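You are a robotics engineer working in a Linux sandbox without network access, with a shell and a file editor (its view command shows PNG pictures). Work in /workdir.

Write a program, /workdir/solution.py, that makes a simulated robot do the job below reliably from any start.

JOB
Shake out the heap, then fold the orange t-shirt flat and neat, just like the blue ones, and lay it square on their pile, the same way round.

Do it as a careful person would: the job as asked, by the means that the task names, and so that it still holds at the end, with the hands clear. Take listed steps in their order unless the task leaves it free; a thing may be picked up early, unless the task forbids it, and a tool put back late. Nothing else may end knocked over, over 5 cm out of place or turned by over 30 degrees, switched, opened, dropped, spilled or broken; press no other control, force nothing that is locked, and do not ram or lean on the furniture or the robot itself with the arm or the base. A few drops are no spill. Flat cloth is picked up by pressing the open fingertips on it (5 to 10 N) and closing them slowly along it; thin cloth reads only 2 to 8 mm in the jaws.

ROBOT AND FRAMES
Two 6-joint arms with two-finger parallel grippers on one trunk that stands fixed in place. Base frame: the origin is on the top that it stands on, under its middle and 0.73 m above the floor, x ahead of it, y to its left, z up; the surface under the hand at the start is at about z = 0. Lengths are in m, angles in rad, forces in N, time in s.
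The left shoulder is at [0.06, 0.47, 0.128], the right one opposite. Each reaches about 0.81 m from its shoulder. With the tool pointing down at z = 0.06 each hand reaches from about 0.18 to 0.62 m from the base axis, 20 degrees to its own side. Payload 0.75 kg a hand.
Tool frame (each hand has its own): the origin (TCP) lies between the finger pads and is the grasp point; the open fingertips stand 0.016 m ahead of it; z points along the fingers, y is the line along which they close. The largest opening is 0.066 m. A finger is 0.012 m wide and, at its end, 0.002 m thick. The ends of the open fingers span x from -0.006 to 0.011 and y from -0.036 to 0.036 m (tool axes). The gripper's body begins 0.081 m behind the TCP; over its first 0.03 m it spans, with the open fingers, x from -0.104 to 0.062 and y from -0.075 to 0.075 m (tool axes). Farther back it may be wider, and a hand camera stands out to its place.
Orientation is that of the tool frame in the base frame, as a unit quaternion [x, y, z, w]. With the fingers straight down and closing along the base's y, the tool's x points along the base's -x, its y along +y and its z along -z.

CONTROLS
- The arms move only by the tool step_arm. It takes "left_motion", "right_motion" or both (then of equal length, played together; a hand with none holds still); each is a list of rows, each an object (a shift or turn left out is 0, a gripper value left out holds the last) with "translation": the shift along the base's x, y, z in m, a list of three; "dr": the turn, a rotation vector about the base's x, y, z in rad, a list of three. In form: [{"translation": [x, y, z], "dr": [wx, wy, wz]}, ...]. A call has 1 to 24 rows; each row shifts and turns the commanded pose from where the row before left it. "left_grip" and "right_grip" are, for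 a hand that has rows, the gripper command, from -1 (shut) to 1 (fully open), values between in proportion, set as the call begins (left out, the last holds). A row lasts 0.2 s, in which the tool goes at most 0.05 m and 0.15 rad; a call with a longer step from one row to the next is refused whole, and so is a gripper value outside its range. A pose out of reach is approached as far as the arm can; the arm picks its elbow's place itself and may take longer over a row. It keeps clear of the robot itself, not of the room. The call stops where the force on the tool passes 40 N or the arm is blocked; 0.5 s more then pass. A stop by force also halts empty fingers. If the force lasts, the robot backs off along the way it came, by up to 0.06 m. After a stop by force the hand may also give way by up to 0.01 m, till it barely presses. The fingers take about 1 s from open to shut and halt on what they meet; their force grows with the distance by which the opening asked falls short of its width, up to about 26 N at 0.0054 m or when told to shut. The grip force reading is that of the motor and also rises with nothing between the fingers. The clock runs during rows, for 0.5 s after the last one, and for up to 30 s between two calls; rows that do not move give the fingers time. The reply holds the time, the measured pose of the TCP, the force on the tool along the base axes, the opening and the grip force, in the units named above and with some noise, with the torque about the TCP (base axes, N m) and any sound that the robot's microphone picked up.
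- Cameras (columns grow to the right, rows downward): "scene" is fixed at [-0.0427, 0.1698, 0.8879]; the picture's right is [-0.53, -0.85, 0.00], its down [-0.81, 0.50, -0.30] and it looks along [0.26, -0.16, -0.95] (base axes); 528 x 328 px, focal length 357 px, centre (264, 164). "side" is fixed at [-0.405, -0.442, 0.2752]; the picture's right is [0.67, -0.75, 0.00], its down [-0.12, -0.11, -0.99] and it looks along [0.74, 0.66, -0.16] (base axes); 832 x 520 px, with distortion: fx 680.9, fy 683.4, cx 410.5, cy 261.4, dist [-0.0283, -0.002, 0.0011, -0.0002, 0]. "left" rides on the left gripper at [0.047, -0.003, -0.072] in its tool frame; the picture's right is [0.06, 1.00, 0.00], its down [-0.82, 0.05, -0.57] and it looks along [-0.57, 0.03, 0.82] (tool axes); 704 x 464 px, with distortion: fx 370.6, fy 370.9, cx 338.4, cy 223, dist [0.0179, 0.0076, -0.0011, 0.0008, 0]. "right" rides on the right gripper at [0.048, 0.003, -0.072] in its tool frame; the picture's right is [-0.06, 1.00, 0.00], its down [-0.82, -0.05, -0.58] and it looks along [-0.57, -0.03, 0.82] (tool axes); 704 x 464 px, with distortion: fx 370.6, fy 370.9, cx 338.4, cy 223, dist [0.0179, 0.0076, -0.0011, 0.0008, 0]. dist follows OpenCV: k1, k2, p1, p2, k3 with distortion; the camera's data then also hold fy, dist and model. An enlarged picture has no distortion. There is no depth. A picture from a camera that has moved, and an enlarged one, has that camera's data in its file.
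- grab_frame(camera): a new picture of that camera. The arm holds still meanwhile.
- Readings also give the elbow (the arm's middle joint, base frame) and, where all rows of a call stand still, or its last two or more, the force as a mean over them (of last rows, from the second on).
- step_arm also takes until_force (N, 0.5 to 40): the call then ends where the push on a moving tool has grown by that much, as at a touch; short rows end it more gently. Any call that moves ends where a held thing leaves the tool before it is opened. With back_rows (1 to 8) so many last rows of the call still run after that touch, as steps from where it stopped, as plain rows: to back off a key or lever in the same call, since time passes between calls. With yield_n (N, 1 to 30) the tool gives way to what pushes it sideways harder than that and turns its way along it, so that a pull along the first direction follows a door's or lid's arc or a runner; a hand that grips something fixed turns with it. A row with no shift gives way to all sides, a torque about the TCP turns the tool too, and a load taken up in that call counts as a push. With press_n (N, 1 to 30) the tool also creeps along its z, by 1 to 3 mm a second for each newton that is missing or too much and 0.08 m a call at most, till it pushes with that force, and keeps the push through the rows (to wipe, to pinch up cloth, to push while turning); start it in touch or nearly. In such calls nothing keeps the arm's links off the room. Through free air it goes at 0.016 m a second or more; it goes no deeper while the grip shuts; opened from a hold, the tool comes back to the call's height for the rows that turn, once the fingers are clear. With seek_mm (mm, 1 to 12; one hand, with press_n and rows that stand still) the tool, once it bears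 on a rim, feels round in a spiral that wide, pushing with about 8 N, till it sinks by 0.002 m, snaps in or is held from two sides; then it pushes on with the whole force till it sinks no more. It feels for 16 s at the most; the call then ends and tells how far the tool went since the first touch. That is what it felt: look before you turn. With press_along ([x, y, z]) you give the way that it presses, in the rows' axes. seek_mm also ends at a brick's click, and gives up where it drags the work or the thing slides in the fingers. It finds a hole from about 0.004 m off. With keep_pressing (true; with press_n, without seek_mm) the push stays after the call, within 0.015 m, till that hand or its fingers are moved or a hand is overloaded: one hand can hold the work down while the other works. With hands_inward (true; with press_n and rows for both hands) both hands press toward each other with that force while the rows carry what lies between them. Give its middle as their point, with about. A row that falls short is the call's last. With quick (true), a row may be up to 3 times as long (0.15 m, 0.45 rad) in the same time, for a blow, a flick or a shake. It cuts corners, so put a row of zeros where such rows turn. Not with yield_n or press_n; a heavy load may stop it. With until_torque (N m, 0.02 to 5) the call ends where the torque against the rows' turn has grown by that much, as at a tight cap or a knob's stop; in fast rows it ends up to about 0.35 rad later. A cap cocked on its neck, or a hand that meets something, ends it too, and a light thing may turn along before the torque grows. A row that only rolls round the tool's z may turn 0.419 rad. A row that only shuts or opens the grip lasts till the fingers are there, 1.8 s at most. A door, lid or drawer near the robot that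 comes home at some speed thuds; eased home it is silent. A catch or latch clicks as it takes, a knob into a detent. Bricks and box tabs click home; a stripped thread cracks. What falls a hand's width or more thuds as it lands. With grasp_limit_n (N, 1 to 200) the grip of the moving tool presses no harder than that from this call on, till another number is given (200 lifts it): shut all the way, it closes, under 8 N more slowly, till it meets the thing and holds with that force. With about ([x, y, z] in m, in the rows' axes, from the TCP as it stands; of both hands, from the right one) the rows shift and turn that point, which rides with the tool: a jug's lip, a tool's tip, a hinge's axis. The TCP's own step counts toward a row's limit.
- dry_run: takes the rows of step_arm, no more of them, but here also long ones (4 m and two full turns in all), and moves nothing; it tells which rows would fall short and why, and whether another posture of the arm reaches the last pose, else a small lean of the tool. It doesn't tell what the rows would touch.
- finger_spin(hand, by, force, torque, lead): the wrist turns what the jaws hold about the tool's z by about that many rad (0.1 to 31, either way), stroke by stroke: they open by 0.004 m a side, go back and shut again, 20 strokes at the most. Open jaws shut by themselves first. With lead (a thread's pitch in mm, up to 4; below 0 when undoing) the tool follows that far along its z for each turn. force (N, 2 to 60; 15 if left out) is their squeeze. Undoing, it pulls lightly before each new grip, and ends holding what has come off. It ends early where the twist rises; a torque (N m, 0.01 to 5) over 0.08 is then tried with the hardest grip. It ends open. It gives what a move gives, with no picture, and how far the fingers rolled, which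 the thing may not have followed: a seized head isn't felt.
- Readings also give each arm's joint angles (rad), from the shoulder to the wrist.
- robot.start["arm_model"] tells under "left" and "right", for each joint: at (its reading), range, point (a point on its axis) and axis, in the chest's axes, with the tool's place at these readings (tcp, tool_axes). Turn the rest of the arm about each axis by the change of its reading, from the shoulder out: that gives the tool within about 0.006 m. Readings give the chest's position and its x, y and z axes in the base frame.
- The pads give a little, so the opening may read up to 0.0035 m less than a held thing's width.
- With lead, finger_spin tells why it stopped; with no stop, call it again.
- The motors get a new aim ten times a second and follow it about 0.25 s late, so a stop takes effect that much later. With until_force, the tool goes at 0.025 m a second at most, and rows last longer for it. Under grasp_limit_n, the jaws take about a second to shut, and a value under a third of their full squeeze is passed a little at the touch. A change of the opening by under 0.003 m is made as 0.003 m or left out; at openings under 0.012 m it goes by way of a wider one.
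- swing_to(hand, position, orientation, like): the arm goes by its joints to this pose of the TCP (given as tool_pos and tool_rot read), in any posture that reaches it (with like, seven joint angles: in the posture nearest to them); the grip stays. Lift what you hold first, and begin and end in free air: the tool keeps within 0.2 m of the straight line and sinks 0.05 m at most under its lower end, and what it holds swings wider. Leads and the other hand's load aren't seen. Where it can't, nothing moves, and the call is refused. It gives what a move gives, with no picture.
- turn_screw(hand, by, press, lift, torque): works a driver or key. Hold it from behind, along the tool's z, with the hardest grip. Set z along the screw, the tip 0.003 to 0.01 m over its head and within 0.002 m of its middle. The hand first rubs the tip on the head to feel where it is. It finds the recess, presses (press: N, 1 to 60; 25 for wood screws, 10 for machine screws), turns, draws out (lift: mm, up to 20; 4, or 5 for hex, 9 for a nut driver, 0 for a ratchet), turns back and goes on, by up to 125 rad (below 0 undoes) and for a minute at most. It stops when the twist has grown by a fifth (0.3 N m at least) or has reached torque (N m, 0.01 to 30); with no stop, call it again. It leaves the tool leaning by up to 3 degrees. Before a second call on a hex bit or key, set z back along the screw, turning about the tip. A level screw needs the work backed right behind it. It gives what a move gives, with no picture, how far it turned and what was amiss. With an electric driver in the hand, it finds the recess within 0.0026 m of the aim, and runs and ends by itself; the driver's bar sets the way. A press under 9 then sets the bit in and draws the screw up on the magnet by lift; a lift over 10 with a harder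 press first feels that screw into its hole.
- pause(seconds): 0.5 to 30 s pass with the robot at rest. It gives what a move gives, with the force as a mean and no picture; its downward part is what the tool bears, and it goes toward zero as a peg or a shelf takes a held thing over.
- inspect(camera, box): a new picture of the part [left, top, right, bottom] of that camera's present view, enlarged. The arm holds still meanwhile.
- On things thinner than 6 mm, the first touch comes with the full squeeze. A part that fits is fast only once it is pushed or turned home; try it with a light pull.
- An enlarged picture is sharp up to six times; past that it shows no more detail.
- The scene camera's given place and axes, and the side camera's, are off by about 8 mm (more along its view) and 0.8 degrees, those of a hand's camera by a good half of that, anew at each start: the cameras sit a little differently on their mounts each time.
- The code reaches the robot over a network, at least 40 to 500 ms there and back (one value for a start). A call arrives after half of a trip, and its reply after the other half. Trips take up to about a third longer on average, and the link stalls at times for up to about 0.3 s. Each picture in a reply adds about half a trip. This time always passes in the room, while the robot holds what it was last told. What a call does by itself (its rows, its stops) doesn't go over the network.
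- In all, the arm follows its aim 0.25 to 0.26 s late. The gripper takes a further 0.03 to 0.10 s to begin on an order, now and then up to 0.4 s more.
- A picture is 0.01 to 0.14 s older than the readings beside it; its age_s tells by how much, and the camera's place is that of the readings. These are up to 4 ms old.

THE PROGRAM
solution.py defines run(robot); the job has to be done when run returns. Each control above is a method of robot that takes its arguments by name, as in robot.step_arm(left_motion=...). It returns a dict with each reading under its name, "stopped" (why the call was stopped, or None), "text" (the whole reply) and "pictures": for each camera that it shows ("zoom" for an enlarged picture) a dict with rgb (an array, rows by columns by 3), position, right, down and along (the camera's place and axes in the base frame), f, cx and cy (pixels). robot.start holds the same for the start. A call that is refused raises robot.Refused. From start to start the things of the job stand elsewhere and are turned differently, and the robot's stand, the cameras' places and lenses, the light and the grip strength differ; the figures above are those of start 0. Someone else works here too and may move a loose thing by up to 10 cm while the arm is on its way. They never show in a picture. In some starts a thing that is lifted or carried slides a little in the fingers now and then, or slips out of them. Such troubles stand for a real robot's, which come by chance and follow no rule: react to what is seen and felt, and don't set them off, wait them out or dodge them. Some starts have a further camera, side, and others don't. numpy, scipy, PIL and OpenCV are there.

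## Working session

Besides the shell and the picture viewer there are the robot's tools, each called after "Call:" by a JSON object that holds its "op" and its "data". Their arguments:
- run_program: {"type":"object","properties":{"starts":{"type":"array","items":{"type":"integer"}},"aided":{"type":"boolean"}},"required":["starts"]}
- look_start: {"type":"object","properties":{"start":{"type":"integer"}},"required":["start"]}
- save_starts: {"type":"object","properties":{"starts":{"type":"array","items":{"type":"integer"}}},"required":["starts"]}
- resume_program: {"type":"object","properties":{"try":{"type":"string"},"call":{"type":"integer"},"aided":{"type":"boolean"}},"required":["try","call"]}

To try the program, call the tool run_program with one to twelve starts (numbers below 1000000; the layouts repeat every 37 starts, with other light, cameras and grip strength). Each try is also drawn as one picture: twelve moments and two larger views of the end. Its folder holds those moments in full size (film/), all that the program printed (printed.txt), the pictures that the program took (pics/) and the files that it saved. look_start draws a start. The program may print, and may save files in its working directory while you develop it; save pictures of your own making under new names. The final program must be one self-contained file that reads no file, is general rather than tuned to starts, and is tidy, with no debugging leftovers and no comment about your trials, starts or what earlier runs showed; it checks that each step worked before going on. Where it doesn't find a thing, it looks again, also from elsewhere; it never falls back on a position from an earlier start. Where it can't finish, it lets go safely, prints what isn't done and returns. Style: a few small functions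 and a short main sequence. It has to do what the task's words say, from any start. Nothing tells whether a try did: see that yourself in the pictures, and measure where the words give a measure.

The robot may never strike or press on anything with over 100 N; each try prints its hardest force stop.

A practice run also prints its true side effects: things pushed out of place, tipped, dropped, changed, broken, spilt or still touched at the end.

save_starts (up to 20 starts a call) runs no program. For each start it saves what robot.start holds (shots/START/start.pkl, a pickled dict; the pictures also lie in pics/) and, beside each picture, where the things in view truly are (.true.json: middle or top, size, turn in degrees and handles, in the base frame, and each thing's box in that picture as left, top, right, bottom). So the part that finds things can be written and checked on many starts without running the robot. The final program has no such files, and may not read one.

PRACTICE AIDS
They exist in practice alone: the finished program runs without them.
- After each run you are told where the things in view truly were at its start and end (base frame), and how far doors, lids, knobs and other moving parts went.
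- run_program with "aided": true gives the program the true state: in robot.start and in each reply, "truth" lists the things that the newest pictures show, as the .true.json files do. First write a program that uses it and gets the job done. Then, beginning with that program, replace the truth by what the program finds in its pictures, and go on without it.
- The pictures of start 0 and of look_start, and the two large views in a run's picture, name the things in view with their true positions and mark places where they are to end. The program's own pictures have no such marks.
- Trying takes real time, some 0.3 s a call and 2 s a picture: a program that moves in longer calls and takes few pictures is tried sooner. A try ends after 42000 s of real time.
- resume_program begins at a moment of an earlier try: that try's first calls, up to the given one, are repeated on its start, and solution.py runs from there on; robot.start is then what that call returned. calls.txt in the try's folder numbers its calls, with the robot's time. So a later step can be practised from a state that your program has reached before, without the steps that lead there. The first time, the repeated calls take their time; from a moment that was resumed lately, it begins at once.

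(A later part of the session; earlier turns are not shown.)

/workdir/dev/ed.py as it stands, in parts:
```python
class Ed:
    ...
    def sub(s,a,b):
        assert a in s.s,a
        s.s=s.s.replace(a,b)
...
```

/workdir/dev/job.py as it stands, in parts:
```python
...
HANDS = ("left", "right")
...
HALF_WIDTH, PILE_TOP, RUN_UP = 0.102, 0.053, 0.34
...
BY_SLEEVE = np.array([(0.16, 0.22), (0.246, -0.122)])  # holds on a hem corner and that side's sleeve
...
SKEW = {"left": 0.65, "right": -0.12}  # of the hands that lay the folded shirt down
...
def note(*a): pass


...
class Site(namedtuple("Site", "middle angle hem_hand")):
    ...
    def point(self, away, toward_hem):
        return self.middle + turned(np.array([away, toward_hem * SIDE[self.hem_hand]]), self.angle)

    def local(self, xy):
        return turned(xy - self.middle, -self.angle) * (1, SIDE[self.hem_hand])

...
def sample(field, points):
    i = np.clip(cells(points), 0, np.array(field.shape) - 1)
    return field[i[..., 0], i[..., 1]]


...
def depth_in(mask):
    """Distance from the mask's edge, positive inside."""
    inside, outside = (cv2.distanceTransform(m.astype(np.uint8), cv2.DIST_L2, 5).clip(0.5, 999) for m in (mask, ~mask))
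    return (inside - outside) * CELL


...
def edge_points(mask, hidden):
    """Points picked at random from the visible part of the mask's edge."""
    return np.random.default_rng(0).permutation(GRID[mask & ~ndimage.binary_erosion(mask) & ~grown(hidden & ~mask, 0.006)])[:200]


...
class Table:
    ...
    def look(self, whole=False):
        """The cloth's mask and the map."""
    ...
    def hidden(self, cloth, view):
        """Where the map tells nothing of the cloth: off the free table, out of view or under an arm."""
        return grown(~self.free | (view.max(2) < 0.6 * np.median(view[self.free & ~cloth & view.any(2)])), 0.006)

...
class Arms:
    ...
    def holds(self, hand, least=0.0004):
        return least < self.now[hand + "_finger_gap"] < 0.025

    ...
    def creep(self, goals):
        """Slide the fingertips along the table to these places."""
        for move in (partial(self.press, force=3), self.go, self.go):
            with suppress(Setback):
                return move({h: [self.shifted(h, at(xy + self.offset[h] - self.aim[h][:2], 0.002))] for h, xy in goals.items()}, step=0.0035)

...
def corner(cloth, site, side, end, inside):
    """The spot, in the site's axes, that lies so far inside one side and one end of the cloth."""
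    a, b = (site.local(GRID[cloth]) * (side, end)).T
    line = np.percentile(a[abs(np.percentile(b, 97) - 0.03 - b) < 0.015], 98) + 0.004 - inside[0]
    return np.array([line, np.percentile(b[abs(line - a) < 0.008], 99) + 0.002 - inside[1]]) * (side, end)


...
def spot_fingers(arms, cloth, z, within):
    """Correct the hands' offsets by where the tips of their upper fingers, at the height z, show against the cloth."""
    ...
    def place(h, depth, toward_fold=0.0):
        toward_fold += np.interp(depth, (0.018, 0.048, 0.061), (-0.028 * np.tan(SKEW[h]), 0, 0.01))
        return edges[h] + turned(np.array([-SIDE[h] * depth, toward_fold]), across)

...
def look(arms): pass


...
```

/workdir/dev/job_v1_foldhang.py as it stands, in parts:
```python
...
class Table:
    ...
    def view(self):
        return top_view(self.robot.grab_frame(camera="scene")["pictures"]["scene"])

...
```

```bash
cd /workdir; sed -n 830,1200p dev/job.py; cat dev/hook.py; cat dev/build
```

```text
        if not flat:
            put_down(arms)
            continue
        fold_side(arms, table, site, holds, -1, HALF_WIDTH)
        strip = fold_far_side(arms, table, site, tolerance)
        if strip:
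            return strip
    raise Setback("the shirt would not lie flat")


def slide(arms, hand, site, goal, spot=(0, 0), z=0.0):
    """Press the open fingers on the shirt, at this spot of its site, and slide it to the goal."""
    turn, xy = goal.angle - site.angle, site.point(*spot)
    spots = {hand: (xy, direction(xy - SHOULDER[hand][:2]) - turn / 2)}
    arms.hover(spots, FULL_GAP, z)
    arms.touch(spots, z + 0.004)
    height, yaw = arms.aim[hand][2:4]
    arms.press({hand: [arms.pose(hand, goal.point(*spot), height, yaw + turn)]}, step=0.02)
    arms.let_go([hand], FULL_GAP)


def squared(cloth, site):
    """The site, turned little from the given one, of the rectangle round the cloth, and that rectangle's size."""
    points = GRID[cloth]
    site = min((site._replace(angle=site.angle + turn) for turn in np.arange(-0.78, 0.79, 0.01)),
               key=lambda s: np.ptp(np.percentile(s.local(points[::3]), (1, 99), axis=0), axis=0).prod())
    low, high = np.percentile(site.local(points), (0, 100), axis=0)
    return site._replace(middle=site.point(*(low + high) / 2)), high - low + CELL


def corner(cloth, site, side, end, inside):
    """The spot, in the site's axes, that lies so far inside one side and one end of the cloth."""
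    a, b = (site.local(GRID[cloth]) * (side, end)).T
    line = np.percentile(a[abs(np.percentile(b, 97) - 0.03 - b) < 0.015], 98) + 0.004 - inside[0]
    return np.array([line, np.percentile(b[abs(line - a) < 0.008], 99) + 0.002 - inside[1]]) * (side, end)


def edge_grip(hand, across, inward, pitch):
    """The tilt of a hand on an edge that runs along across from the right hand: inward along it, and by pitch to its left."""
    return turned(np.array([-SIDE[hand] * inward, pitch]), across)


def fold_in_half(arms, table, site):
    """Slide the hem to where both hands reach it, draw the shirt back by it, and lay it on the shoulders."""
    far, near = site.hem_hand, OTHER[site.hem_hand]
    goal = Site((0.21, -0.135 * SIDE[far]) - arms.offset[near], 0.04, far)
    slide(arms, near, site, goal, (0, -0.13))
    cloth, _ = table.look()
    site, size = squared(cloth, goal)
    note("strip", site.middle.round(3), round(site.angle, 3), size.round(3), "fill", round(area(cloth) / size.prod(), 2))
    require(0.19 < size[0] < 0.24 and size[1] > 0.45, "the sides are not folded in neatly")
    across, sides, inward = site.angle + np.pi * (far == "right"), {near: -1, far: 1}, {near: 0.1, far: 0.45}
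    holds = {h: corner(cloth, site, side, 1, (0.024, 0.018)) for h, side in sides.items()}
    spots = {h: (site.point(*q), site.angle, edge_grip(h, across, inward[h], -0.12)) for h, q in holds.items()}
    require(arms.take(spots, cloth, 0.045, 0.0015), "the hem could not be picked up")
    starts = np.array([site.local(arms.tip(h)[:2]) for h in sides])
    wider = sum(side * (holds[h] - corner(cloth, site, side, -1, (0.028, 0.058)))[0] for h, side in sides.items())

    def lead(way):
        paths = {h: [arms.pose(h, site.point(*q[i]), z, site.angle, edge_grip(h, across, inward[h], pitch)) for q, z, pitch in way]
                 for i, h in enumerate(sides)}
        arms.carry(paths, step=0.045)
        arms.settle({h: path[-1] for h, path in paths.items()})
    lead([(starts + (0, 0.03), 0.04, 0), (starts + (0, 0.18), 0.06, -0.2)])
    starts += (0, 0.18)
    shoulder = corner(table.look()[0], site, 1, -1, (0.039, 0.058))
    way = shoulder - holds[far] - (0, 0.18)
    note("way", way.round(3), round(wider, 3))
    way = np.clip(way, (-0.05, -0.44), (0.05, -0.33))
    ends = starts[1] + way + turned(starts - starts[1], direction(way) + np.pi / 2)
    ends[0, 0] += np.clip(wider, 0.007, 0.02)  # a slack hem lets the front come taut when the sides are gripped
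    lead([(starts + part * (ends - starts), z, pitch) for part, z, pitch in ((0.2, 0.15, 0), (0.5, 0.17, 0.2), (0.78, 0.135, 0.5), (0.95, 0.07, 0.6), (1, 0.022, 0.6))])
    arms.let_go(brush=site.point(0, -0.035) - site.middle)
    return site


def side_grip(hand, middle, across, turn, dip, grip=(0, 0)):
    """The pose of a hand that has one side of the folded shirt between its fingers, the shirt turned over by turn.

    The fingertips are at grip (outward, toward the fold) from middle."""
    inward, to_fold = at(-SIDE[hand] * heading(across), 0), at(np.cos(turn) * heading(across + np.pi / 2), -np.sin(turn))
    tip, (c, s) = middle - grip[0] * inward + grip[1] * to_fold, heading(SKEW[hand])
    ahead = c * inward + s * to_fold
    tilt = np.array(within_reach(tip - SHOULDER[hand], None, (np.arccos(-ahead[2]) - dip) * heading(direction(ahead)))[1:])
    yaw = direction(tilted(-tilt).apply(SIDE[hand] * (c * to_fold - s * inward)))
    return np.array([*tip, np.unwrap([across + SIDE[hand] * (np.pi / 2 - turn), yaw])[1], *tilt])


def spot_fingers(arms, cloth, z, within):
    """Correct the hands' offsets by where the tips of their upper fingers, at the height z, show against the cloth."""
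    view = top_view(arms.robot.grab_frame(camera="scene")["pictures"]["scene"], z)
    notches = grown(grown(largest(orange(view) & grown(cloth, 0.04)), 0.03), -0.034) & ~orange(view)
    for h in HANDS:
        ahead = heading(direction(arms.aim[h][4:]))
        tip = arms.tip(h)[:2] + 0.27 * (arms.now[h + "_finger_gap"] - 0.013) * ahead
        finger = GRID[notches & (norm(GRID - tip, axis=2) < within)]
        if len(finger) > 15 and sample(depth_in(view.any(2)), tip) > 0.035:
            arms.offset[h] = arms.offset[h] + tip - finger[np.argsort(finger @ ahead)[-10:]].mean(0)
            note("finger", h if z < 0.05 else h.upper()[0], len(finger), (tip - finger[np.argsort(finger @ ahead)[-10:]].mean(0)).round(3), arms.offset[h].round(3))


def scoop(arms, cloth, edges, across, least):
    """Slide each hand's lower finger, the way it points, under an edge of the folded shirt, and close on it.

    True if the jaws hold that much at least."""
    def place(h, depth, toward_fold=0.0):
        toward_fold += np.interp(depth, (0.018, 0.048, 0.061), (-0.028 * np.tan(SKEW[h]), 0, 0.01))
        return edges[h] + turned(np.array([-SIDE[h] * depth, toward_fold]), across)

    def spots(*where):
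        poses = {h: side_grip(h, at(edges[h], 0.02), across, 0, STEEP) for h in HANDS}
        return {h: (place(h, *where), pose[3], pose[4:]) for h, pose in poses.items()}
    above = {h: [arms.over(h, spot, z) for z in (0.11, 0.062)] for h, spot in spots(0.055, 0.04).items()}
    arms.go(above, 0, 0.07)
    arms.settle({h: path[-1] for h, path in above.items()})
    spot_fingers(arms, cloth, 0.062, 0.05)
    arms.hover(spots(-0.012), 0.05, 0.021)
    arms.touch(spots(-0.012), 0.021)
    for depth in (0.018, 0.033):
        arms.creep({h: place(h, depth) for h in HANDS})
        spot_fingers(arms, cloth, 0.044, 0.03)
    hands = HANDS
    for depth in (0.048, 0.061):
        arms.creep({h: place(h, depth) for h in hands})
        look(arms)
        arms.go({h: 5 * [arms.aim[h]] for h in hands}, 0)
        hands = [h for h in hands if not arms.holds(h, least)]
        if not hands:
            return True
        arms.go({h: 3 * [arms.shifted(h, (0, 0, 0.003))] for h in hands}, 0.05)
    return False


def take_shoulders(arms, table, site):
    """Grip all layers at both sides of the folded shirt, just short of its hem. Returns each hand's distance from the fold."""
    for least in (0.0057, 0.0045):
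        cloth, _ = table.look()
        site, size = squared(cloth, site)
        note("packet", site.middle.round(3), round(site.angle, 3), size.round(3), "fill", round(area(cloth) / size.prod(), 2))
        require(all(abs(size - (0.215, 0.255)) < 0.025), "the shirt is not folded to the size of the others")
        across, b = site.angle % np.pi, np.clip(2 * size[1] - 0.445, 0.065, 0.09) - size[1] / 2
        row = GRID[cloth & (abs(site.local(GRID)[..., 1] - b) < 0.01)]
        edges = {h: site.point(site.local(row[np.argmax(SIDE[h] * row @ heading(across))])[0], b) for h in HANDS}
        if scoop(arms, cloth, edges, across, least):
            drops = {h: size[1] / 2 - 0.015 - site.local(arms.tip(h)[:2])[1] for h in HANDS}
            way = (0, 0.036, STEEP), (0.015, 0.087, LEVEL)
            arms.carry({h: [side_grip(h, at(arms.measured(h)[:2] + by * heading(across + np.pi / 2), z), across, 0, dip) for by, z, dip in way]
                        for h in HANDS}, step=0.012)
            with suppress(Setback):
                arms.tauten()
            return drops
        arms.slip_out(HANDS, 0.035, 0.036)
    raise Setback("the folded shirt could not be picked up")


def turn_collar_away(arms, table, site, pile):
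    """Slide the folded shirt round to where each hand gets at one side, the left one clear of the pile."""
    choices = [Site(p[:2], p[2], "left") for p in np.linspace((0.245, -0.04, 1.78), (0.16, -0.205, 2.0), 18)]
    middle, across, _ = min(choices, key=lambda choice: max(pile.local(choice.point(0.196, -0.185))[0], -0.16))
    hand = OTHER[site.hem_hand]
    goal = Site(middle - arms.offset[hand], across - np.pi * (site.hem_hand == "right"), site.hem_hand)
    for _ in range(3):
        site, _ = squared(table.look()[0], site)
        if abs(site.angle - goal.angle) < 0.14:
            break
        slide(arms, hand, site, goal)
        site = goal
    return site


def lay_on_pile(arms, table, site, pile):
    """Lift the shirt by its shoulders, which turns its front up, and draw it onto the pile, the fold first."""
    drops = take_shoulders(arms, table, turn_collar_away(arms, table, site, pile))
    arms.offset = {h: np.zeros(2) for h in HANDS}
    drop, uneven = (drops["left"] + drops["right"]) / 2, np.arcsin((drops["right"] - drops["left"]) / norm(arms.apart()))
    held, across = (arms.tip("left") + arms.tip("right"))[:2] / 2, direction(arms.apart()) - uneven
    grips = {h: (norm(arms.apart()) / 2 - 0.004) * heading(SIDE[h] * uneven) for h in HANDS}
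    note("span", round(norm(arms.apart()), 3), round(drop, 3), round(uneven, 2))
    look(arms)

    def shortfall(x, y, z, *turns):
        arm = side_grip("right", (x, y, z), *turns, LEVEL, grips["right"])[:3] - SHOULDER["right"]
        return at(arm, 0) * max(0, 1 - FARTHEST / norm(arm))

    def both(x, y, z, angle, turn):
        middle = (x, y, z) - shortfall(x, y, z, angle, turn)
        return [side_grip(h, middle, angle, min(turn, most), LEVEL, grips[h]) for h, most in zip(HANDS, (np.pi, np.inf))]

    def lead(way):
        paths = dict(zip(HANDS, zip(*(both(*w) for w in way))))
        for rest in (0, -1, -1):  # a stretched arm may cut a move short
            with suppress(Setback):
                arms.carry({h: path[rest:] for h, path in paths.items()}, step=0.04)
                return {h: path[-1] for h, path in paths.items()}
            require(all(map(arms.holds, HANDS)), "the folded shirt slipped from the fingers")
        raise Setback("the arms did not get to the pile")

    def rising(b, z, angle, turn):
        return [*held + b * heading(across + np.pi / 2), z, angle, turn]

    def landing(ahead, up, turn, swing=0.0):
        return [*pile.point(0, 0.12 + (ahead - 1) * drop), PILE_TOP + up * drop, pile.angle - 0.02 + swing, turn]
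    end = landing(0, 0.22, np.pi)
    short = norm(shortfall(*end))  # the left hand makes up for it alone, which swings the shirt back
    swing = 2.5 * short * (short > 0.015)
    note("short", round(short, 3))
    lead([rising(0.01, 0.13, across, 0.6), rising(0.03, 0.2, min(across, 1.7), 1.25), rising(0, 0.1 + drop, 1.45, 1.7)])
    look(arms)
    lead(np.linspace(rising(0, 0.1 + drop, 1.45, 1.7), landing(0.9, 1.25, 1.9), 5)[1:])
    look(arms)
    beyond = min(3.95, 1.85 + WRIST_ROLL + arms.now["right_joint angles"][-1])
    lead([landing(0.9, 1.25, 2.6), landing(0.9, 1.25, beyond)])  # this tips a drooping collar back off the chest
    look(arms)
    arms.settle(lead([landing(1, 1.25, 2.6), landing(1.1, 1.2, 2)]))
    look(arms)
    arms.settle(lead([landing(1.08, 0.95, 2.05), landing(0.6, 0.7, 2.4, swing / 2), landing(0.2, 0.45, 2.9, swing), landing(0, 0.33 if swing else 0.22, np.pi, swing)]))
    look(arms)
    if swing:
        arms.slip_out(["right"], PILE_TOP + 0.058)
        pose = side_grip("left", end[:3], *end[3:], LEVEL, grips["left"])
        arms.carry({"left": [moved(pose, (0, 0, 0.01))]}, step=0.01)
        arms.settle({"left": pose})
        look(arms)
    arms.slip_out(["left"] if swing else HANDS, PILE_TOP + 0.058)


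def survey(arms, xy, z):
    """The left hand's view from above xy, as a map of the plane at height z."""
    yaw = direction(xy - SHOULDER["left"][:2]) + WRIST_ROLL  # rolled over and leaning out, its camera looks straight down
    pose = arms.pose("left", xy - arms.offset["left"] + 0.04 * heading(yaw), 0.42, yaw, -0.76 * heading(yaw))
    arms.go({"left": 2 * [pose]}, FULL_GAP, 0.1)
    return top_view(arms.robot.grab_frame(camera="left")["pictures"]["left"], z)


def bulk(patch, like):
    """The site and size of a folded shirt, leaving aside what sticks out."""
    site, _ = squared(patch, like)
    low, high = np.percentile(site.local(GRID[patch]), (4, 96), axis=0)
    return site._replace(middle=site.point(*(low + high) / 2)), (high - low) / 0.92


def pile_from_above(arms):
    """The site of the top blue shirt in the left hand's view, the fold taking the place of the hem."""
    for angle in (-0.5, 0.1, -1.1):
        xy = SHOULDER["left"][:2] + 0.53 * heading(angle)
        for _ in range(4):
            view = survey(arms, xy, PILE_TOP - 0.005)
            top = largest(blue(view))
            if area(top) < 0.008:
                break
            seen, size = bulk(top, Site(xy, 0.0, "right"))
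            note("blue", seen.middle.round(3), size.round(3))
            if norm(seen.middle - xy) < 0.015 and 0.03 < area(top) < 0.07:
                seams = ndimage.gaussian_gradient_magnitude(np.log(channels(view)[2] + 1), 1.5)
                ways = [seen._replace(angle=seen.angle + turn * np.pi / 2) for turn in (-1, 0, 1, 2)]
                note("collar", [round(100 * seams[norm(GRID - way.point(0, -0.055), axis=2) < 0.03].mean(), 2) for way in ways])
                return max(ways, key=lambda way: seams[norm(GRID - way.point(0, -0.055), axis=2) < 0.03].mean())
            xy = seen.middle
    raise Setback("the blue pile was not found")


def find_pile(arms):
    """The pile's site as it is seen from above, and as measured from close by."""
    kept, arms.offset["left"] = arms.offset["left"], np.zeros(2)
    seen = pile = pile_from_above(arms)
    top = filled(np.array([pile.point(*q) for q in np.vstack([FOLDED, FOLDED[::-1] * (-1, 1)])]))
    corners = []
    for q, turn, z in (FOLDED[3], -0.8, 0.1), (FOLDED[3], -0.8, 0.055), (FOLDED[1], 0.3, 0.055):
        xy, yaw = pile.point(*q), pile.angle + turn
        arms.go({"left": [arms.pose("left", xy - (0.02 + 0.5 * z) * heading(yaw), PILE_TOP + up, yaw) for up in (0.13, z)]}, step=0.07)
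        arms.sight("left", xy, top, blue, PILE_TOP - 0.005)
        corners.append(xy + arms.offset["left"])
    arms.go({"left": [arms.shifted("left", (0, 0, 0.06)), arms.parked("left")]}, step=0.09)
    arms.offset["left"] = kept
    pile = pile._replace(angle=pile.angle + direction((pile.local(corners[1]) - pile.local(corners[2]))[::-1]) - direction((FOLDED[3] - FOLDED[1])[::-1]))
    pile = pile._replace(middle=pile.middle + corners[1] - pile.point(*FOLDED[3]))
    note("pile", pile.middle.round(3), round(np.degrees(pile.angle), 1), "seen", seen.middle.round(3), round(seen.angle, 3))
    return seen, pile


def collar_offset(view, cloth, site):
    """How far beside the middle of the folded shirt the arc of the collar's seam lies."""
    log = np.log(channels(view)[1] + 1)
    seams = ndimage.maximum_filter((ndimage.grey_closing(log, 5) - log) * grown(cloth, -0.006), 3)
    places = np.array(list(product(np.arange(-0.06, 0.061, CELL), np.arange(0.085, 0.131, CELL))))
    arcs = site.middle + turned(places[:, None] - 0.06 * heading(np.linspace(0.75, np.pi - 0.75, 25)), site.angle)
    return abs(places[np.percentile(sample(seams, arcs), 25, axis=1).argmax(), 0])


def is_neat(view, cloth, site, size):
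    """Whether the shirt is a smooth rectangle as large as the blue ones, with print and collar in the middle."""
    sun, by_collar = chest_print(view, cloth), norm(GRID - site.point(0, -0.11), axis=2) < 0.08
    sticks_out, off_middle = np.max(abs(site.local(GRID[cloth])) - size / 2), norm(site.local(GRID[sun].mean(0)) - (0, 0.072))
    chest = wrinkles(view, grown(cloth, -0.016) & ~grown(sun, 0.008) & ~by_collar)
    shoulders = wrinkles(view, grown(cloth, -0.022) & (site.local(GRID)[..., 1] < -0.03))
    note("neat", "out %.3f fill %.2f wr %.3f col %.3f mid %.3f collar %.3f" % (sticks_out, area(cloth) / size.prod(), chest, shoulders, off_middle, collar_offset(view, cloth, site)))
    square = sticks_out < 0.016 and area(cloth) > 0.9 * size.prod() and all(abs(size - PILE_SIZE) < 0.02)
    return square and chest < 0.038 and shoulders < 0.056 and off_middle < 0.022 and collar_offset(view, cloth, site) < 0.023


def square_up(arms, seen, pile, misses):
    """Make sure from above that the shirt lies neatly on the pile, sliding it if need be; its first miss is added to misses."""
    for slides in range(3):
        view = survey(arms, seen.middle, PILE_TOP + 0.015)
        arms.go({"left": [arms.parked("left")]}, step=0.1)
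        cloth = grown(grown(largest(orange(view)), 0.06), -0.06)  # with the print, which may show pale
        require(area(cloth) > 0.03 and shows_print(view, cloth), "the shirt does not lie face up on the pile")
        site, size = bulk(cloth, seen)
        shift, turn = site.middle - seen.middle, site.angle - seen.angle
        off_edges = max(abs(seen.local(site.middle)) + abs(size - PILE_SIZE) / 2) + 0.05 * abs(turn)
        note("result", seen.local(site.middle).round(3), round(turn, 3), size.round(3), "edge %.3f blue %.4f" % (off_edges, area(largest(blue(view)))))
        look(arms)
        if not slides:
            misses.append(np.clip([*shift, turn], (-0.02, -0.02, -0.1), (0.02, 0.02, 0.1)))
        require(is_neat(view, cloth, site, size), "the shirt on the pile is not neat")
        if off_edges < 0.02 + 0.0015 * slides and abs(turn) < 0.12 + 0.01 * slides and area(largest(blue(view))) < 0.009:
            return
        if slides < 2:
            scale = 1 / max(norm(shift), 0.012)
            beyond = Site(pile.middle - 0.017 * scale * shift, pile.angle - 0.5 * turn, "right")  # the arm and the layers both give
            leading = (0.05, 0.02) * site.local(seen.middle) * scale  # pulled, the cloth does not ruck up
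            slide(arms, "left", Site(pile.middle + shift, pile.angle + turn, "right"), beyond, leading, PILE_TOP + 0.006)
    raise Setback("the shirt is not square on the pile")


def look(arms): pass


def start_over(arms):
    """Bring what the hands still hold to the middle of the table, and let go."""
    for holding in (False, True):
        hands = [h for h in HANDS if arms.holds(h) == holding]
        with suppress(Setback):
            if hands and holding:
                arms.go({h: [arms.shifted(h, (0, 0, max(0, 0.3 - arms.aim[h][2])))] + [arms.pose(h, (0.22, 0.1 * SIDE[h]), z) for z in (0.4, 0.12)] for h in hands})
        with suppress(Setback):
            if hands:
                arms.let_go(hands)


def run(robot):
    arms, table, misses, setbacks = Arms(robot), None, [np.zeros(3)], []
    with suppress(Setback):
        arms.go({h: [arms.pose(h, (0.3, 0.52 * SIDE[h]), 0.24)] for h in HANDS})
    while len(setbacks) < 20 and arms.now["time_s"] < 2400:
        try:
            table = table or Table(arms)
            if len(setbacks) > 1 and setbacks[-1] == setbacks[-2]:
                loosen(arms, table)
            site = fold_in_half(arms, table, spread_and_fold_sides(arms, table))
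            seen, pile = find_pile(arms)
            *shift, turn = 0.5 * np.sum(misses, 0)
            lay_on_pile(arms, table, site, Site(pile.middle - shift, pile.angle - turn, pile.hem_hand))
            square_up(arms, seen, pile, misses)
            return print("Done: the orange shirt lies folded on the pile.")
        except (Setback, robot.Refused) as setback:
            print("Setback:", setback)
            note("SETBACK", setback)
            setbacks.append(str(setback))
            start_over(arms)
    print("Not done: the orange shirt does not lie neatly folded on the pile.")


# ---- development wrapper
import traceback
_run=run
def run(robot):
    global note,look,take_side,square_up
    robot=Spy(robot,limit=WALL); note=robot.note
    look=lambda a:[robot.grab_frame(camera=c) for c in("side","scene") if c in robot.start["pictures"]]
    ts,sq=take_side,square_up
    def take_side(*a):
        if time.time()-robot.t0>WALL-2000: raise TimeoutError
        return ts(*a)
    def square_up(*a):
        try: sq(*a); note('ACCEPTED')
        except Setback as e:
            if time.time()-robot.t0>WALL-3000: note('REJECTED',e); raise TimeoutError
            raise
        require(time.time()-robot.t0>WALL-3000,'trying the redo')
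    try: _run(robot); look(None)
    except Exception: note('EXC',traceback.format_exc()[-400:])
#!/bin/bash
cd /workdir; (cat dev/job.py; echo; tail -n +2 dev/spy.py; echo "WALL=$1"; cat dev/hook.py) > solution.py
```

```bash
cd /workdir; ls runs | tail -15; ls dev; cat dev/keep; cat dev/ed.py; for f in $(ls -d runs/04[4-8]*); do grep -hE " (strip|way|packet) " $f/log.txt 2>/dev/null | head -3 | awk '{printf "%s | ", $0}'; echo $f; done | cut -c1-260 | grep way
```

```text
047_start216
047_start219
047_start220
048_start222
048_start224
048_start226
048_start229
048_start231
048_start236
048_start238
048_start242
048_start245
048_start246
048_start249
048_start253
__pycache__
at.py
batch.py
brief.py
build
col.py
col2.py
core.py
dg
ed.py
end.py
exp1.py
ext.py
fake.py
farv.py
fb.py
fg
fing.py
first.py
fits.py
gr.py
half.py
hl.py
holds.py
hook.py
job.py
job_v10_037.py
job_v11_039.py
job_v12_040.py
job_v13_041.py
job_v14_042.py
job_v15_043.py
job_v16_044.py
job_v17_045.py
job_v18_046.py
job_v19_047.py
job_v1_foldhang.py
job_v20_048.py
job_v2_openhang.py
job_v3.py
job_v4_foldside.py
job_v5_open2.py
job_v6_pins.py
job_v7_dprime.py
job_v8_031.py
job_v9_032.py
judge.py
keep
kin.py
land.py
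landcheck.py
last
lays.py
layset.py
layst.py
lc2.py
len.py
lg
lg2
lgt.py
piles.json
pk.py
pv.py
rel.py
res.py
resume.py
rl.py
sc.py
sd.py
seq.py
shape.py
sites.py
span.py
spy.py
sqt.py
stage.py
strip.py
tr.py
tt.py
viz.py
wid.py
wr.py
z.py
#!/bin/bash
# keep RUN: copy a run's scene and hand pictures to a place that survives
cd /workdir; for d in runs/$1*; do k=keep/$(basename $d); mkdir -p $k; cp -n $d/pics/* $k/ 2>/dev/null; done; du -sh keep
class Ed:
    def __init__(s,p='/workdir/dev/job.py'): s.p=p; s.s=open(p).read()
    def sub(s,a,b):
        assert a in s.s,a
        s.s=s.s.replace(a,b)
    def between(s,a,b,new):
        i=s.s.index(a); j=s.s.index(b,i+1) if b else len(s.s); s.s=s.s[:i]+new+s.s[j:]
    def __enter__(s): return s
    def __exit__(s,t,*a):
        if t is None: open(s.p,'w').write(s.s)
```

```bash
cd /workdir; ls runs/048_start236; cat dev/spy.py; cat dev/lg2; cat dev/dg; find runs/048_start236 -name 'log.txt' | xargs grep -E "strip|way|packet"
```

```text
calls.txt
film
film.png
log.txt
pics
printed.txt
solution.py
"""Development wrapper: logs each call to log.txt instead of printing."""
import time, json, numpy as np
class Spy:
    def __init__(s, robot, limit=1e9):
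        s.limit=limit
        s.r=robot; s.start=robot.start; s.Refused=robot.Refused; s.f=open('log.txt','w',buffering=1); s.n=0; s.t0=time.time(); s.truth=None; s.last=robot.start
        s.see(robot.start)
    def see(s,r):
        for t in r.get('truth') or []:
            if 'orange' in t['name']:
                s.truth=t; s.note('   TRUTH',json.dumps({k:t[k] for k in t if k not in('name','box')}))
            if 'blue' in t['name'] and t['centre'][2]>0.035 and (t['centre'],t['yaw'])!=s.__dict__.get('blue'):
                s.blue=t['centre'],t['yaw']; s.note('   BLUE',json.dumps(s.blue))
    def note(s,*a): print(*a,file=s.f)
    def __getattr__(s,name):
        fn=getattr(s.r,name)
        def w(**k):
            if time.time()-s.t0>s.limit and name=='step_arm': raise TimeoutError
            r=fn(**k); s.n+=1
            d={a:(len(b) if a.endswith('motion') else (round(b,2) if isinstance(b,float) else b)) for a,b in k.items() if a!='press_along'}
            m=f"{s.n} {name} {' '.join(f'{a}={b}' for a,b in d.items())} w={time.time()-s.t0:.0f}".replace('_motion','')
            if 'left_tool_pos' in r:
                s.last=r; m+=f" t={r['time_s']}"
                for h in ('left','right'):
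                    if h+'_motion' in k: m+=f" {h[0].upper()}{r[h+'_tool_pos']} F{r[h+'_ft_force']} q={r[h+'_joint angles'][6]:.1f} n={r[h+'_gripper_force']:.0f} g={r[h+'_finger_gap']}"
                x=[l for l in r['text'].split('\n') if not l.startswith(('left_','right_','chest','time_s','stops so')) and 'joints allow' not in l]
                if x: m+=' !! '+' | '.join(x)[:260]
            s.note(m); s.see(r); return r
        return w
#!/bin/bash
awk -v a=$2 -v b=$3 '/ w=/{n=$1} n>=a&&n<=b' /workdir/runs/${1/_/_start}/log.txt | grep -v "TRUTH\|grab_frame" | sed 's/step_arm //; s/_grip//g; s/ w=[0-9]*//; s/ t=[0-9.]*//; s/left=/l=/g; s/right=/r=/g; s/out of reach, approached as far as the arm can/OOR/g; s/quick=True/Q/; s/\(0\.[0-9][0-9][0-9]\)[0-9]\([],]\)/\1\2/g; s/, /,/g' | cut -c1-${4:-250}
#!/bin/bash
cd /workdir; for d in runs/$1*; do echo "== $d"; awk '/ w=/{match($0,/ w=[0-9]+/); w=substr($0,RSTART+3,RLENGTH-3); n=$1} /^hold/{printf "%s%s ", ($2=="True"?"V":"S"), $3} /^laid/{s=$0; sub(/.*\] /,"",s); split(s,a," "); printf "(%s/%s%s) ", a[1], a[5], (a[9]=="True"?"p":"")} /^span 0.[3-9]/{printf "SHAKE "} /^fit.*far/{s=$0; sub(/.*\] /,"",s); split(s,a," "); printf "[far %s %s %s] ", $5,$6,a[5]} /^(SETB|strip|packet|span 0.1|result|ACC|REJ|pile|RELEASE|short|neat)/{gsub(/ +/," "); printf "\n  #%s w%s %s ", n, w, substr($0,1,135)} /Error/{printf "\n  #%s w%s %s", n,w,$0} END{print ""}' $d/log.txt; done
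strip [ 0.203 -0.148] 0.13 [0.212 0.502] fill 0.84
way [-0.011 -0.304] 0.072
packet [ 0.236 -0.038] 1.7 [0.243 0.276] fill 0.87
```

```bash
cd /workdir; for f in $(ls -d runs/04[3-8]*); do grep -hE "^(strip|way|packet) " $f/log.txt 2>/dev/null | head -3 | awk '{printf "%s | ", $0}'; echo $f; done | tr -s ' ' | cut -c1-260 | grep way
```

```text
strip [0.205 0.123] -0.082 [0.211 0.492] fill 0.87 | way [-0.015 -0.352] | packet [ 0.248 -0.031] -1.326 [0.212 0.264] fill 0.89 | runs/043_start11
strip [0.196 0.136] -0.024 [0.209 0.48 ] fill 0.91 | way [ 0.027 -0.363] | packet [ 0.257 -0.031] -1.331 [0.213 0.253] fill 0.91 | runs/043_start3
strip [0.17 0.146] -0.04 [0.213 0.475] fill 0.86 | way [-0.01 -0.331] | packet [ 0.244 -0.021] -1.228 [0.207 0.264] fill 0.84 | runs/043_start43
strip [ 0.176 -0.148] -0.017 [0.208 0.5 ] fill 0.89 | way [ 0.001 -0.376] | packet [ 0.197 -0.143] 1.719 [0.212 0.264] fill 0.9 | runs/043_start49
strip [0.201 0.132] -0.037 [0.197 0.5 ] fill 0.9 | way [-0.013 -0.374] | packet [ 0.226 -0.052] -1.322 [0.197 0.248] fill 0.9 | runs/043_start59
strip [0.2 0.134] -0.07 [0.218 0.483] fill 0.9 | way [ 0.002 -0.367] | packet [ 0.221 -0.119] -1.252 [0.216 0.258] fill 0.89 | runs/044_start104
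strip [ 0.183 -0.113] 0.06 [0.204 0.485] fill 0.89 | way [ 0.011 -0.365] | packet [ 0.18 -0.186] 1.74 [0.208 0.252] fill 0.9 | runs/044_start74
strip [ 0.219 -0.113] 0.05 [0.205 0.491] fill 0.9 | way [-0.022 -0.371] | packet [ 0.247 -0.061] 1.69 [0.211 0.257] fill 0.89 | runs/044_start89
strip [ 0.205 -0.137] 0.02 [0.214 0.487] fill 0.86 | way [ 0.011 -0.353] | packet [ 0.252 -0.045] 1.7 [0.218 0.256] fill 0.88 | runs/044_start95
strip [0.216 0.13 ] -0.05 [0.209 0.501] fill 0.94 | way [-0.014 -0.377] 0.021 | packet [ 0.244 -0.047] -1.312 [0.211 0.262] fill 0.91 | runs/045_start121
strip [0.212 0.135] -0.02 [0.212 0.494] fill 0.91 | way [-0.004 -0.372] -0.004 | packet [ 0.257 -0.034] -1.292 [0.223 0.249] fill 0.88 | runs/045_start125
strip [0.193 0.123] -0.04 [0.249 0.489] fill 0.79 | strip [0.205 0.126] -0.01 [0.201 0.488] fill 0.91 | way [-0.008 -0.38 ] 0.011 | runs/045_start136
strip [0.204 0.12 ] -0.04 [0.206 0.503] fill 0.93 | way [-0.026 -0.381] 0.025 | packet [ 0.229 -0.057] -1.312 [0.216 0.255] fill 0.89 | runs/045_start138
strip [ 0.19 -0.092] 0.17 [0.231 0.489] fill 0.87 | way [ 0.012 -0.392] 0.015 | packet [ 0.191 -0.153] 1.66 [0.231 0.247] fill 0.86 | runs/045_start142
strip [0.167 0.124] 0.12 [0.22 0.496] fill 0.89 | way [ 0.003 -0.364] -0.006 | packet [ 0.222 -0.031] -1.292 [0.222 0.254] fill 0.89 | runs/045_start144
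strip [0.172 0.139] 0.05 [0.207 0.497] fill 0.91 | way [ 0.003 -0.372] 0.01 | packet [ 0.225 -0.03 ] -1.352 [0.21 0.256] fill 0.9 | runs/045_start147
strip [0.159 0.121] -0.17 [0.206 0.486] fill 0.91 | way [ 0.022 -0.378] 0.009 | packet [ 0.169 -0.18 ] -1.272 [0.221 0.25 ] fill 0.89 | runs/046_start148
strip [0.215 0.147] -0.04 [0.221 0.489] fill 0.9 | way [ 0.019 -0.349] -0.003 | packet [ 0.265 -0.026] -1.292 [0.223 0.259] fill 0.89 | runs/046_start150
strip [ 0.203 -0.133] -0.06 [0.207 0.499] fill 0.91 | way [-0.03 -0.386] 0.029 | packet [ 0.251 -0.045] 1.69 [0.214 0.258] fill 0.88 | runs/046_start153
strip [0.183 0.118] -0.2 [0.258 0.494] fill 0.79 | strip [0.196 0.125] -0.09 [0.214 0.491] fill 0.91 | way [-0.033 -0.368] 0.035 | runs/046_start155
strip [ 0.191 -0.132] -0.02 [0.222 0.488] fill 0.9 | way [ 0.001 -0.38 ] 0.014 | packet [ 0.242 -0.061] 1.68 [0.234 0.249] fill 0.89 | runs/046_start158
strip [0.198 0.122] 0.01 [0.194 0.489] fill 0.94 | way [ 0.006 -0.366] 0.012 | packet [ 0.236 -0.04 ] -1.292 [0.204 0.244] fill 0.9 | runs/046_start161
strip [ 0.192 -0.13 ] 0.08 [0.217 0.481] fill 0.87 | way [-0.002 -0.365] 0.029 | packet [ 0.201 -0.136] 1.74 [0.224 0.247] fill 0.86 | runs/046_start165
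strip [ 0.198 -0.123] -0.07 [0.218 0.51 ] fill 0.91 | way [-0.034 -0.357] 0.003 | packet [ 0.249 -0.044] 1.76 [0.228 0.265] fill 0.9 | runs/046_start169
strip [ 0.196 -0.138] -0.12 [0.202 0.492] fill 0.92 | way [-0. -0.37] 0.019 | packet [ 0.209 -0.148] 1.66 [0.207 0.256] fill 0.9 | runs/046_start178
strip [ 0.218 -0.133] 0.04 [0.214 0.482] fill 0.88 | way [-0.023 -0.369] 0.054 | packet [ 0.26 -0.044] 1.69 [0.216 0.261] fill 0.89 | runs/046_start182
strip [ 0.211 -0.121] -0.03 [0.21 0.499] fill 0.91 | way [-0.019 -0.378] 0.031 | packet [ 0.248 -0.044] 1.75 [0.216 0.25 ] fill 0.9 | runs/047_start188
strip [ 0.19 -0.121] -0.12 [0.229 0.488] fill 0.86 | way [ 0.009 -0.372] -0.007 | packet [ 0.248 -0.056] 1.7 [0.237 0.244] fill 0.87 | runs/047_start190
strip [ 0.189 -0.117] 0.03 [0.215 0.486] fill 0.89 | way [-0.005 -0.369] 0.033 | packet [ 0.233 -0.044] 1.73 [0.229 0.242] fill 0.89 | runs/047_start191
strip [ 0.194 -0.108] 0.22 [0.214 0.481] fill 0.86 | way [ 0.01 -0.375] 0.012 | packet [ 0.189 -0.189] 1.66 [0.208 0.248] fill 0.88 | runs/047_start194
strip [ 0.2 -0.142] 0.04 [0.208 0.494] fill 0.92 | way [-0.014 -0.376] 0.03 | packet [ 0.209 -0.165] 1.7 [0.21 0.271] fill 0.89 | runs/047_start197
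strip [ 0.2 -0.127] 0.09 [0.212 0.487] fill 0.89 | way [ 0.001 -0.366] 0.026 | packet [ 0.224 -0.069] 1.69 [0.219 0.259] fill 0.87 | runs/047_start200
strip [ 0.204 -0.127] 0.02 [0.217 0.494] fill 0.9 | way [ 0.005 -0.37 ] 0.034 | packet [ 0.242 -0.035] 1.75 [0.218 0.25 ] fill 0.86 | runs/047_start203
strip [ 0.2 -0.112] 0.1 [0.211 0.488] fill 0.88 | way [ 0.034 -0.373] 0.031 | packet [ 0.248 -0.059] 1.73 [0.218 0.274] fill 0.87 | runs/047_start207
strip [ 0.186 -0.136] 0.03 [0.206 0.496] fill 0.92 | way [-0.008 -0.372] 0.029 | packet [ 0.204 -0.145] 1.73 [0.209 0.265] fill 0.89 | runs/047_start210
strip [ 0.187 -0.114] 0.09 [0.208 0.496] fill 0.9 | way [-0.014 -0.368] 0.028 | packet [ 0.16 -0.161] 1.66 [0.209 0.251] fill 0.88 | runs/047_start216
strip [ 0.216 -0.129] 0.2 [0.204 0.475] fill 0.9 | way [ 0.012 -0.369] 0.025 | packet [ 0.277 -0.061] 1.55 [0.235 0.245] fill 0.84 | runs/047_start219
strip [0.18 0.106] 0.09 [0.208 0.485] fill 0.93 | way [-0.008 -0.376] 0.009 | packet [ 0.206 -0.119] -1.238 [0.232 0.257] fill 0.88 | runs/048_start226
strip [ 0.198 -0.11 ] 0.13 [0.229 0.492] fill 0.9 | way [-0.022 -0.385] -0.002 | packet [ 0.17 -0.213] 1.94 [0.231 0.25 ] fill 0.89 | runs/048_start231
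strip [ 0.203 -0.148] 0.13 [0.212 0.502] fill 0.84 | way [-0.011 -0.304] 0.072 | packet [ 0.236 -0.038] 1.7 [0.243 0.276] fill 0.87 | runs/048_start236
strip [ 0.191 -0.124] 0.15 [0.225 0.489] fill 0.88 | way [-0.004 -0.374] 0.029 | packet [ 0.224 -0.056] 1.636 [0.235 0.244] fill 0.87 | runs/048_start238
strip [ 0.201 -0.125] 0.05 [0.226 0.493] fill 0.91 | way [ 0.005 -0.377] 0.005 | packet [ 0.253 -0.046] 1.71 [0.241 0.246] fill 0.88 | runs/048_start242
strip [ 0.195 -0.127] 0.03 [0.225 0.493] fill 0.88 | way [-0.018 -0.376] -0.011 | packet [ 0.232 -0.061] 1.773 [0.224 0.248] fill 0.9 | runs/048_start245
strip [ 0.181 -0.118] -0.02 [0.21 0.493] fill 0.91 | way [-0.024 -0.377] 0.016 | packet [ 0.196 -0.109] 1.824 [0.222 0.252] fill 0.88 | runs/048_start246
strip [ 0.197 -0.13 ] 0.06 [0.218 0.502] fill 0.87 | way [-0.016 -0.38 ] 0.042 | packet [ 0.23 -0.065] 1.736 [0.233 0.257] fill 0.87 | runs/048_start249
```

```bash
cd /workdir; PYTHONPATH=dev python3 - <<'EOF'
from ed import Ed
with Ed() as e:
    e.sub("HALF_WIDTH, PILE_TOP, RUN_UP = 0.102,","HALF_WIDTH, PILE_TOP, RUN_UP = 0.1,")
    e.sub("""    a, b = site.local(edge_points(cloth, table.hidden(cloth, view))).T
""","""    a, b = (site.local(edge_points(cloth, table.hidden(cloth, view))) - (0.005, 0)).T  # a raised edge seems farther off
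""")
    e.sub("taken_up + 0.015 * (sign < 0), b])","taken_up, b])")
    e.sub("(0.014, 0.025 if holds is BY_SLEEVE else 0.014)","(0.022, 0.033 if holds is BY_SLEEVE else 0.022)")
    # scoop
    e.sub("np.interp(depth, (0.018, 0.048, 0.061), (-0.028 * np.tan(SKEW[h]), 0, 0.01))","np.interp(depth, (0.018, 0.041, 0.055), (-0.023 * np.tan(SKEW[h]), 0, 0.01))")
    e.sub("""    for depth in (0.018, 0.033):
        arms.creep({h: place(h, depth) for h in HANDS})
        spot_fingers(arms, cloth, 0.044, 0.03)
    hands = HANDS
    for depth in (0.048, 0.061):
""","""    for depth in (0.018, 0.03):
        arms.creep({h: place(h, depth) for h in HANDS})
        spot_fingers(arms, cloth, 0.044, 0.03)
    hands = HANDS
    for depth in (0.041, 0.055):
""")
    e.sub("np.clip(wider, 0.007, 0.02)","np.clip(wider + 0.01, 0.017, 0.03)")
    e.sub("""    shoulder = corner(table.look()[0], site, 1, -1, (0.039, 0.058))
    way = shoulder - holds[far] - (0, 0.18)
    note("way", way.round(3), round(wider, 3))
    way = np.clip(way, (-0.05, -0.44), (0.05, -0.33))
""","""    cloth, view = table.look()
    shoulder, way = corner(cloth, site, 1, -1, (0.039, 0.058)), np.array([-0.008, 0.118 - size[1]])
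    note("way", (shoulder - holds[far] - (0, 0.18)).round(3), round(wider, 3), round(sample(depth_in(view.any(2)), site.point(*shoulder)), 3))
    if sample(depth_in(view.any(2)), site.point(*shoulder)) > 0.05:
        way = np.clip(shoulder - holds[far] - (0, 0.18), way - (0.04, 0.015), way + (0.04, 0.01))
""")
EOF
cat dev/first.py; cat dev/fake.py
```

```text
"""first.py GLOB: what each shake left and what came of it"""
import sys,glob,re,json,numpy as np
R=[]
for d in sorted(sum((glob.glob('/workdir/runs/'+p) for p in sys.argv[1].split(',')),[])):
    n=int(d.split('start')[1])%37; shift=2 if n in(9,31) else 1 if n in(0,1,4,12,17,19,24,25,30) else 0; cur=None
    for l in open(d+'/log.txt'):
        if re.match(r'\d+ ',l): k=l.split()[0]
        if re.match(r'span 0.[3-9]',l): cur=dict(name=d[-12:].replace('start','').strip('/s'),shift=shift,span=l.split()[1],seq=[]); R.append(cur)
        if cur is None: continue
        if l.startswith('fit') and 'fit' not in cur:
            f=json.loads(re.search(r'\[.*?\]',l)[0]); cur.update(fit=f,cost=l.split(']')[1].split()[0],k=k)
        if l.startswith('hold'): cur['seq'].append(('V' if 'True' in l else 'S')+l.split()[2][2:4])
        if l.startswith('laid'):
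            a=l[l.index(']')+1:].split(); f=json.loads(re.search(r'\[.*?\]',l)[0]); cur['seq'][-1]=('L' if np.cos(f[2])>0 else 'R')+cur['seq'][-1]+':%.1f'%float(a[4])+'p'*(a[8]=='True')
        if l.startswith('fit') and 'far' in l: cur['seq'].append('far')
        if l.startswith('strip'): cur['seq'].append('STRIP'); cur=None
        elif l.startswith('SETBACK'): cur['seq'].append('SB'); cur=None
        elif 'TimeoutError' in l: cur['seq'].append('..'); cur=None
def kind(r):
    if 'fit' not in r: return 'none'
    f=r['fit']; a=f[3]%(2*np.pi)
    if float(r['cost'])>1.25: return 'mess'
    if abs(a-4.712)<0.3: return 'sleeves'
    if abs(a-1.571)<0.3: return 'hems'
    return 'diag' if f[4]<0.14 else 'side'
for r in sorted(R,key=lambda r:(kind(r),r.get('cost','9'))): print(kind(r),r['name']+'#'+r.get('k',''),r['shift'],r['span'],r.get('cost',''),' '.join(r['seq']))
"""Kinematic stand-in with a scripted cloth, only to catch coding errors before a slow run."""
import glob, pickle, json, sys, os, numpy as np, cv2, time
sys.path.insert(0,'/workdir/dev')
from scipy.spatial.transform import Rotation as R
import job, viz
from job import *
def ik(h,p,r):
    w=np.array(p)-r.apply([0,0,0.2])-SHOULDER[h]; b=np.arctan2(w[1],w[0]); d=norm(w)
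    f=np.arctan2(np.hypot(*w[:2]),w[2])+np.arccos(min(1,d/0.606)); z=(R.from_euler('ZY',[b,f]).inv()*r).apply([0,0,1])
    return d,np.arccos(z[2]),np.arctan2(z[1],z[0]),np.hypot(*w[:2])
class Fake:
    front=False
    class Refused(Exception): pass
    def __init__(s,n):
        s.start=pickle.load(open(f'/workdir/shots/{n}/start.pkl','rb')); s.s=dict(s.start); s.s['text']=''; s.warn=[]; s.trace={h:[] for h in HANDS}
        k=sorted(glob.glob(f'/workdir/keep/*_start{n}/002_scene.png')); v=top_view(viz.load(k[0]) if k else s.start['pictures']['scene']); s.cloth=largest(orange(v)&(GRID[...,0]>-0.03))
        s.bg=cv2.inpaint(v,grown(s.cloth,0.03).astype('u1'),5,cv2.INPAINT_NS); s.bg[~grown(v.any(2),-0.004)]=110; s.v=v
    def step_arm(s,**k):
        assert s.s['time_s']<400
        s.s=dict(s.s); m=3 if k.get('quick') else 1; ns=set()
        for h in HANDS:
            rows=k.get(h+'_motion')
            if rows is None: assert h+'_grip' not in k; continue
            assert 1<=len(rows)<=24; ns.add(len(rows)); json.dumps(k)
            for r in rows:
                d,w=np.array(r.get('translation',[0,0,0])),np.array(r.get('dr',[0,0,0.]))
                assert norm(d)<=0.05*m and norm(w)<=0.15*m,(d,w)
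                p=s.s[h+'_tool_pos']=(s.s[h+'_tool_pos']+d).round(5).tolist(); rot=R.from_rotvec(w)*R.from_quat(s.s[h+'_tool_rot']); s.s[h+'_tool_rot']=rot.as_quat().tolist()
                dd,pitch,roll,rad=ik(h,p,rot); s.trace[h].append(p); s.roll(h,p,rot)
                if not(0.15<dd<0.602 and pitch<2.15 and (abs(roll)<2.2 and pitch>0.15 or abs(np.sin(roll))*pitch<0.03) and rad>0.04): s.warn.append((s.s['time_s'],h[0],np.round([dd,pitch,roll,rad],2).tolist(),np.round(p,2).tolist()))
            if h+'_grip' in k:
                assert -1<=k[h+'_grip']<=1; s.s[h+'_finger_gap']=max(0.007,(k[h+'_grip']+1)*0.033); s.s[h+'_gripper_force']=26 if k[h+'_grip']==-1 else 0
        assert len(ns)==1; s.s['time_s']=round(s.s['time_s']+0.75+0.2*ns.pop(),1); return s.s
    def roll(s,h,p,r):
        w=np.array(p)-r.apply([0,0,0.2])-SHOULDER[h]; b=np.arctan2(w[1],w[0])
        f=np.arctan2(np.hypot(*w[:2]),w[2])+np.arccos(min(1,norm(w)/0.606)); a,pitch,c=(R.from_euler('ZY',[b,f]).inv()*r).as_euler('ZYZ')
        if pitch<0.1 or abs(a)>2.5: c+=a
        q=np.unwrap([s.s[h+'_joint angles'][6],-SIDE[h]*c])[1]; s.s[h+'_joint angles']=[-SIDE[h]*b,0,0,0,0,0,q]
        if abs(q)>2.97: s.warn.append((s.s['time_s'],h[0],'ROLL',round(q,2)))
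    def grab_frame(s,camera):
        p=dict(s.start['pictures'][camera])
        if camera in HANDS:
            r=R.from_quat(s.s[camera+'_tool_rot'])*R.from_quat(s.start[camera+'_tool_rot']).inv()
            p['position']=s.s[camera+'_tool_pos']+r.apply(p['position']-s.start[camera+'_tool_pos'])
            for a in('right','down','along'): p[a]=r.apply(p[a])
        H,W=p['rgb'].shape[:2]; u,v=np.meshgrid(np.arange(W)+.5,np.arange(H)+.5)
        d=((u-p['cx'])/p['f'])[...,None]*p['right']+((v-p['cy'])/p['f'])[...,None]*p['down']+p['along']
        P=(p['position']+d*((0.005-p['position'][2])/np.minimum(d[...,2:],-1e-3)))[...,:2]-((0.012,-0.008) if camera in HANDS else 0)
        t=s.bg.copy(); t[s.cloth]=(200,100,50); t[(norm(GRID-(0.2,0),axis=2)<0.03)&s.front]=(210,190,60); c=((GRID[0,0]-P)/CELL).astype('f4')
        p['rgb']=cv2.remap(t,c[...,1],c[...,0],cv2.INTER_LINEAR,borderMode=cv2.BORDER_REPLICATE); return {'pictures':{camera:p}}
def F(arms): return arms.robot.__dict__.get("r",arms.robot)
def after(name,fn):
    f=getattr(job,name)
    def w(*a,**k): r=f(*a,**k); fn(*a,**k); return r
    setattr(job,name,w)
def flat(site,rho): 
    th=site.angle+(0 if site.hem_hand=='left' else np.pi); return fit_depth(np.array([*site.middle,th,np.pi if site.hem_hand=='left' else 0,rho,0.02]),GRID)>0
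def trailed(arms,table,h,length): F(arms).cloth=norm((GRID-(table.lane,-0.08))/(0.07,0.43*length),axis=2)<1
def laid(arms,ends,far,angle,k=0):
    fr=sys._getframe(2)
    if fr.f_code.co_name in("lay_sideways","lay2"): F(arms).cloth=flat(fr.f_locals['site'],0.3); F(arms).front=not F(arms).front; return
    H,S=np.array([0.158,0.218]),np.array([-0.25,-0.12]); hh=HANDS[F(arms).variant]; a,b=arms.tip(hh)[:2],arms.tip(OTHER[hh])[:2]
    if hh=='right': H,S=H*(-1,1),S*(-1,1)
    th=direction(b-a)-direction(S-H); n=heading(direction(S-H)+np.pi/2); n*=np.sign(n[1])
    F(arms).cloth=fit_depth(np.array([*(a-turned(H,th)),th,direction(n),n@H,0]),GRID)>0; F(arms).D=F(arms).cloth
def folded(arms,table,site,holds,sign,w=0): F(arms).cloth=flat(site,0.1)&((GRID-site.middle)@heading(site.angle)<(0.1 if sign>0 else 1)); F(arms).site=site
def slid(arms,hand,site,goal,b=0,z=0):
    q=goal.local(GRID); F(arms).cloth=(abs(q[...,0])<0.1)&(abs(q[...,1])<(0.235 if b else 0.122))
after('slide',slid); after('trail',trailed); after('shake_and_lay',laid); after('fold_side',folded)
job.square_up=lambda a,s,p,m:(survey(a,s.middle,0.07),a.go({'left':[a.parked('left')]},step=0.1),job.slide(a,'left',p._replace(angle=p.angle+0.1),p,z=0.06))
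if __name__=='__main__':
    ims=[];L=[]
    for i,n in enumerate(sys.argv[1:]):
        log=[]; job.note=lambda *a:(log.append(' '.join(map(str,a))),open('/tmp/fake.log','w').write('\n'.join(log)))
        f=Fake(int(n.rstrip('lr'))); f.site=Site(np.zeros(2),0,'left'); f.variant=int(n[-1]=='r'); t=time.time(); job.run(f)
        print(n,'t',f.s['time_s'],'cpu',round(time.time()-t),[l for l in log if l.startswith(('SETBACK','site '+HANDS[f.variant]))],len(f.warn),list({w[0]:w for w in f.warn}.values())[:4])
        open('/tmp/fake.log','w').write('\n'.join(log))
        o=f.v[:,:,::-1].copy()
        for m,c in((f.D,(255,0,255)),(flat(f.site,0.3),(0,255,0))): o[m&~ndimage.binary_erosion(m,iterations=2)]=c
        for h,c in zip(HANDS,((255,255,0),(0,255,255))): cv2.polylines(o,[cells(np.array(f.trace[h])[:,:2])[:,::-1].copy()],False,c,1)
        ims.append(o[110:500]);L.append(n)
    viz.sheet(ims,4,'/workdir/pics/m0.png',size=(385,273),labels=L)
```

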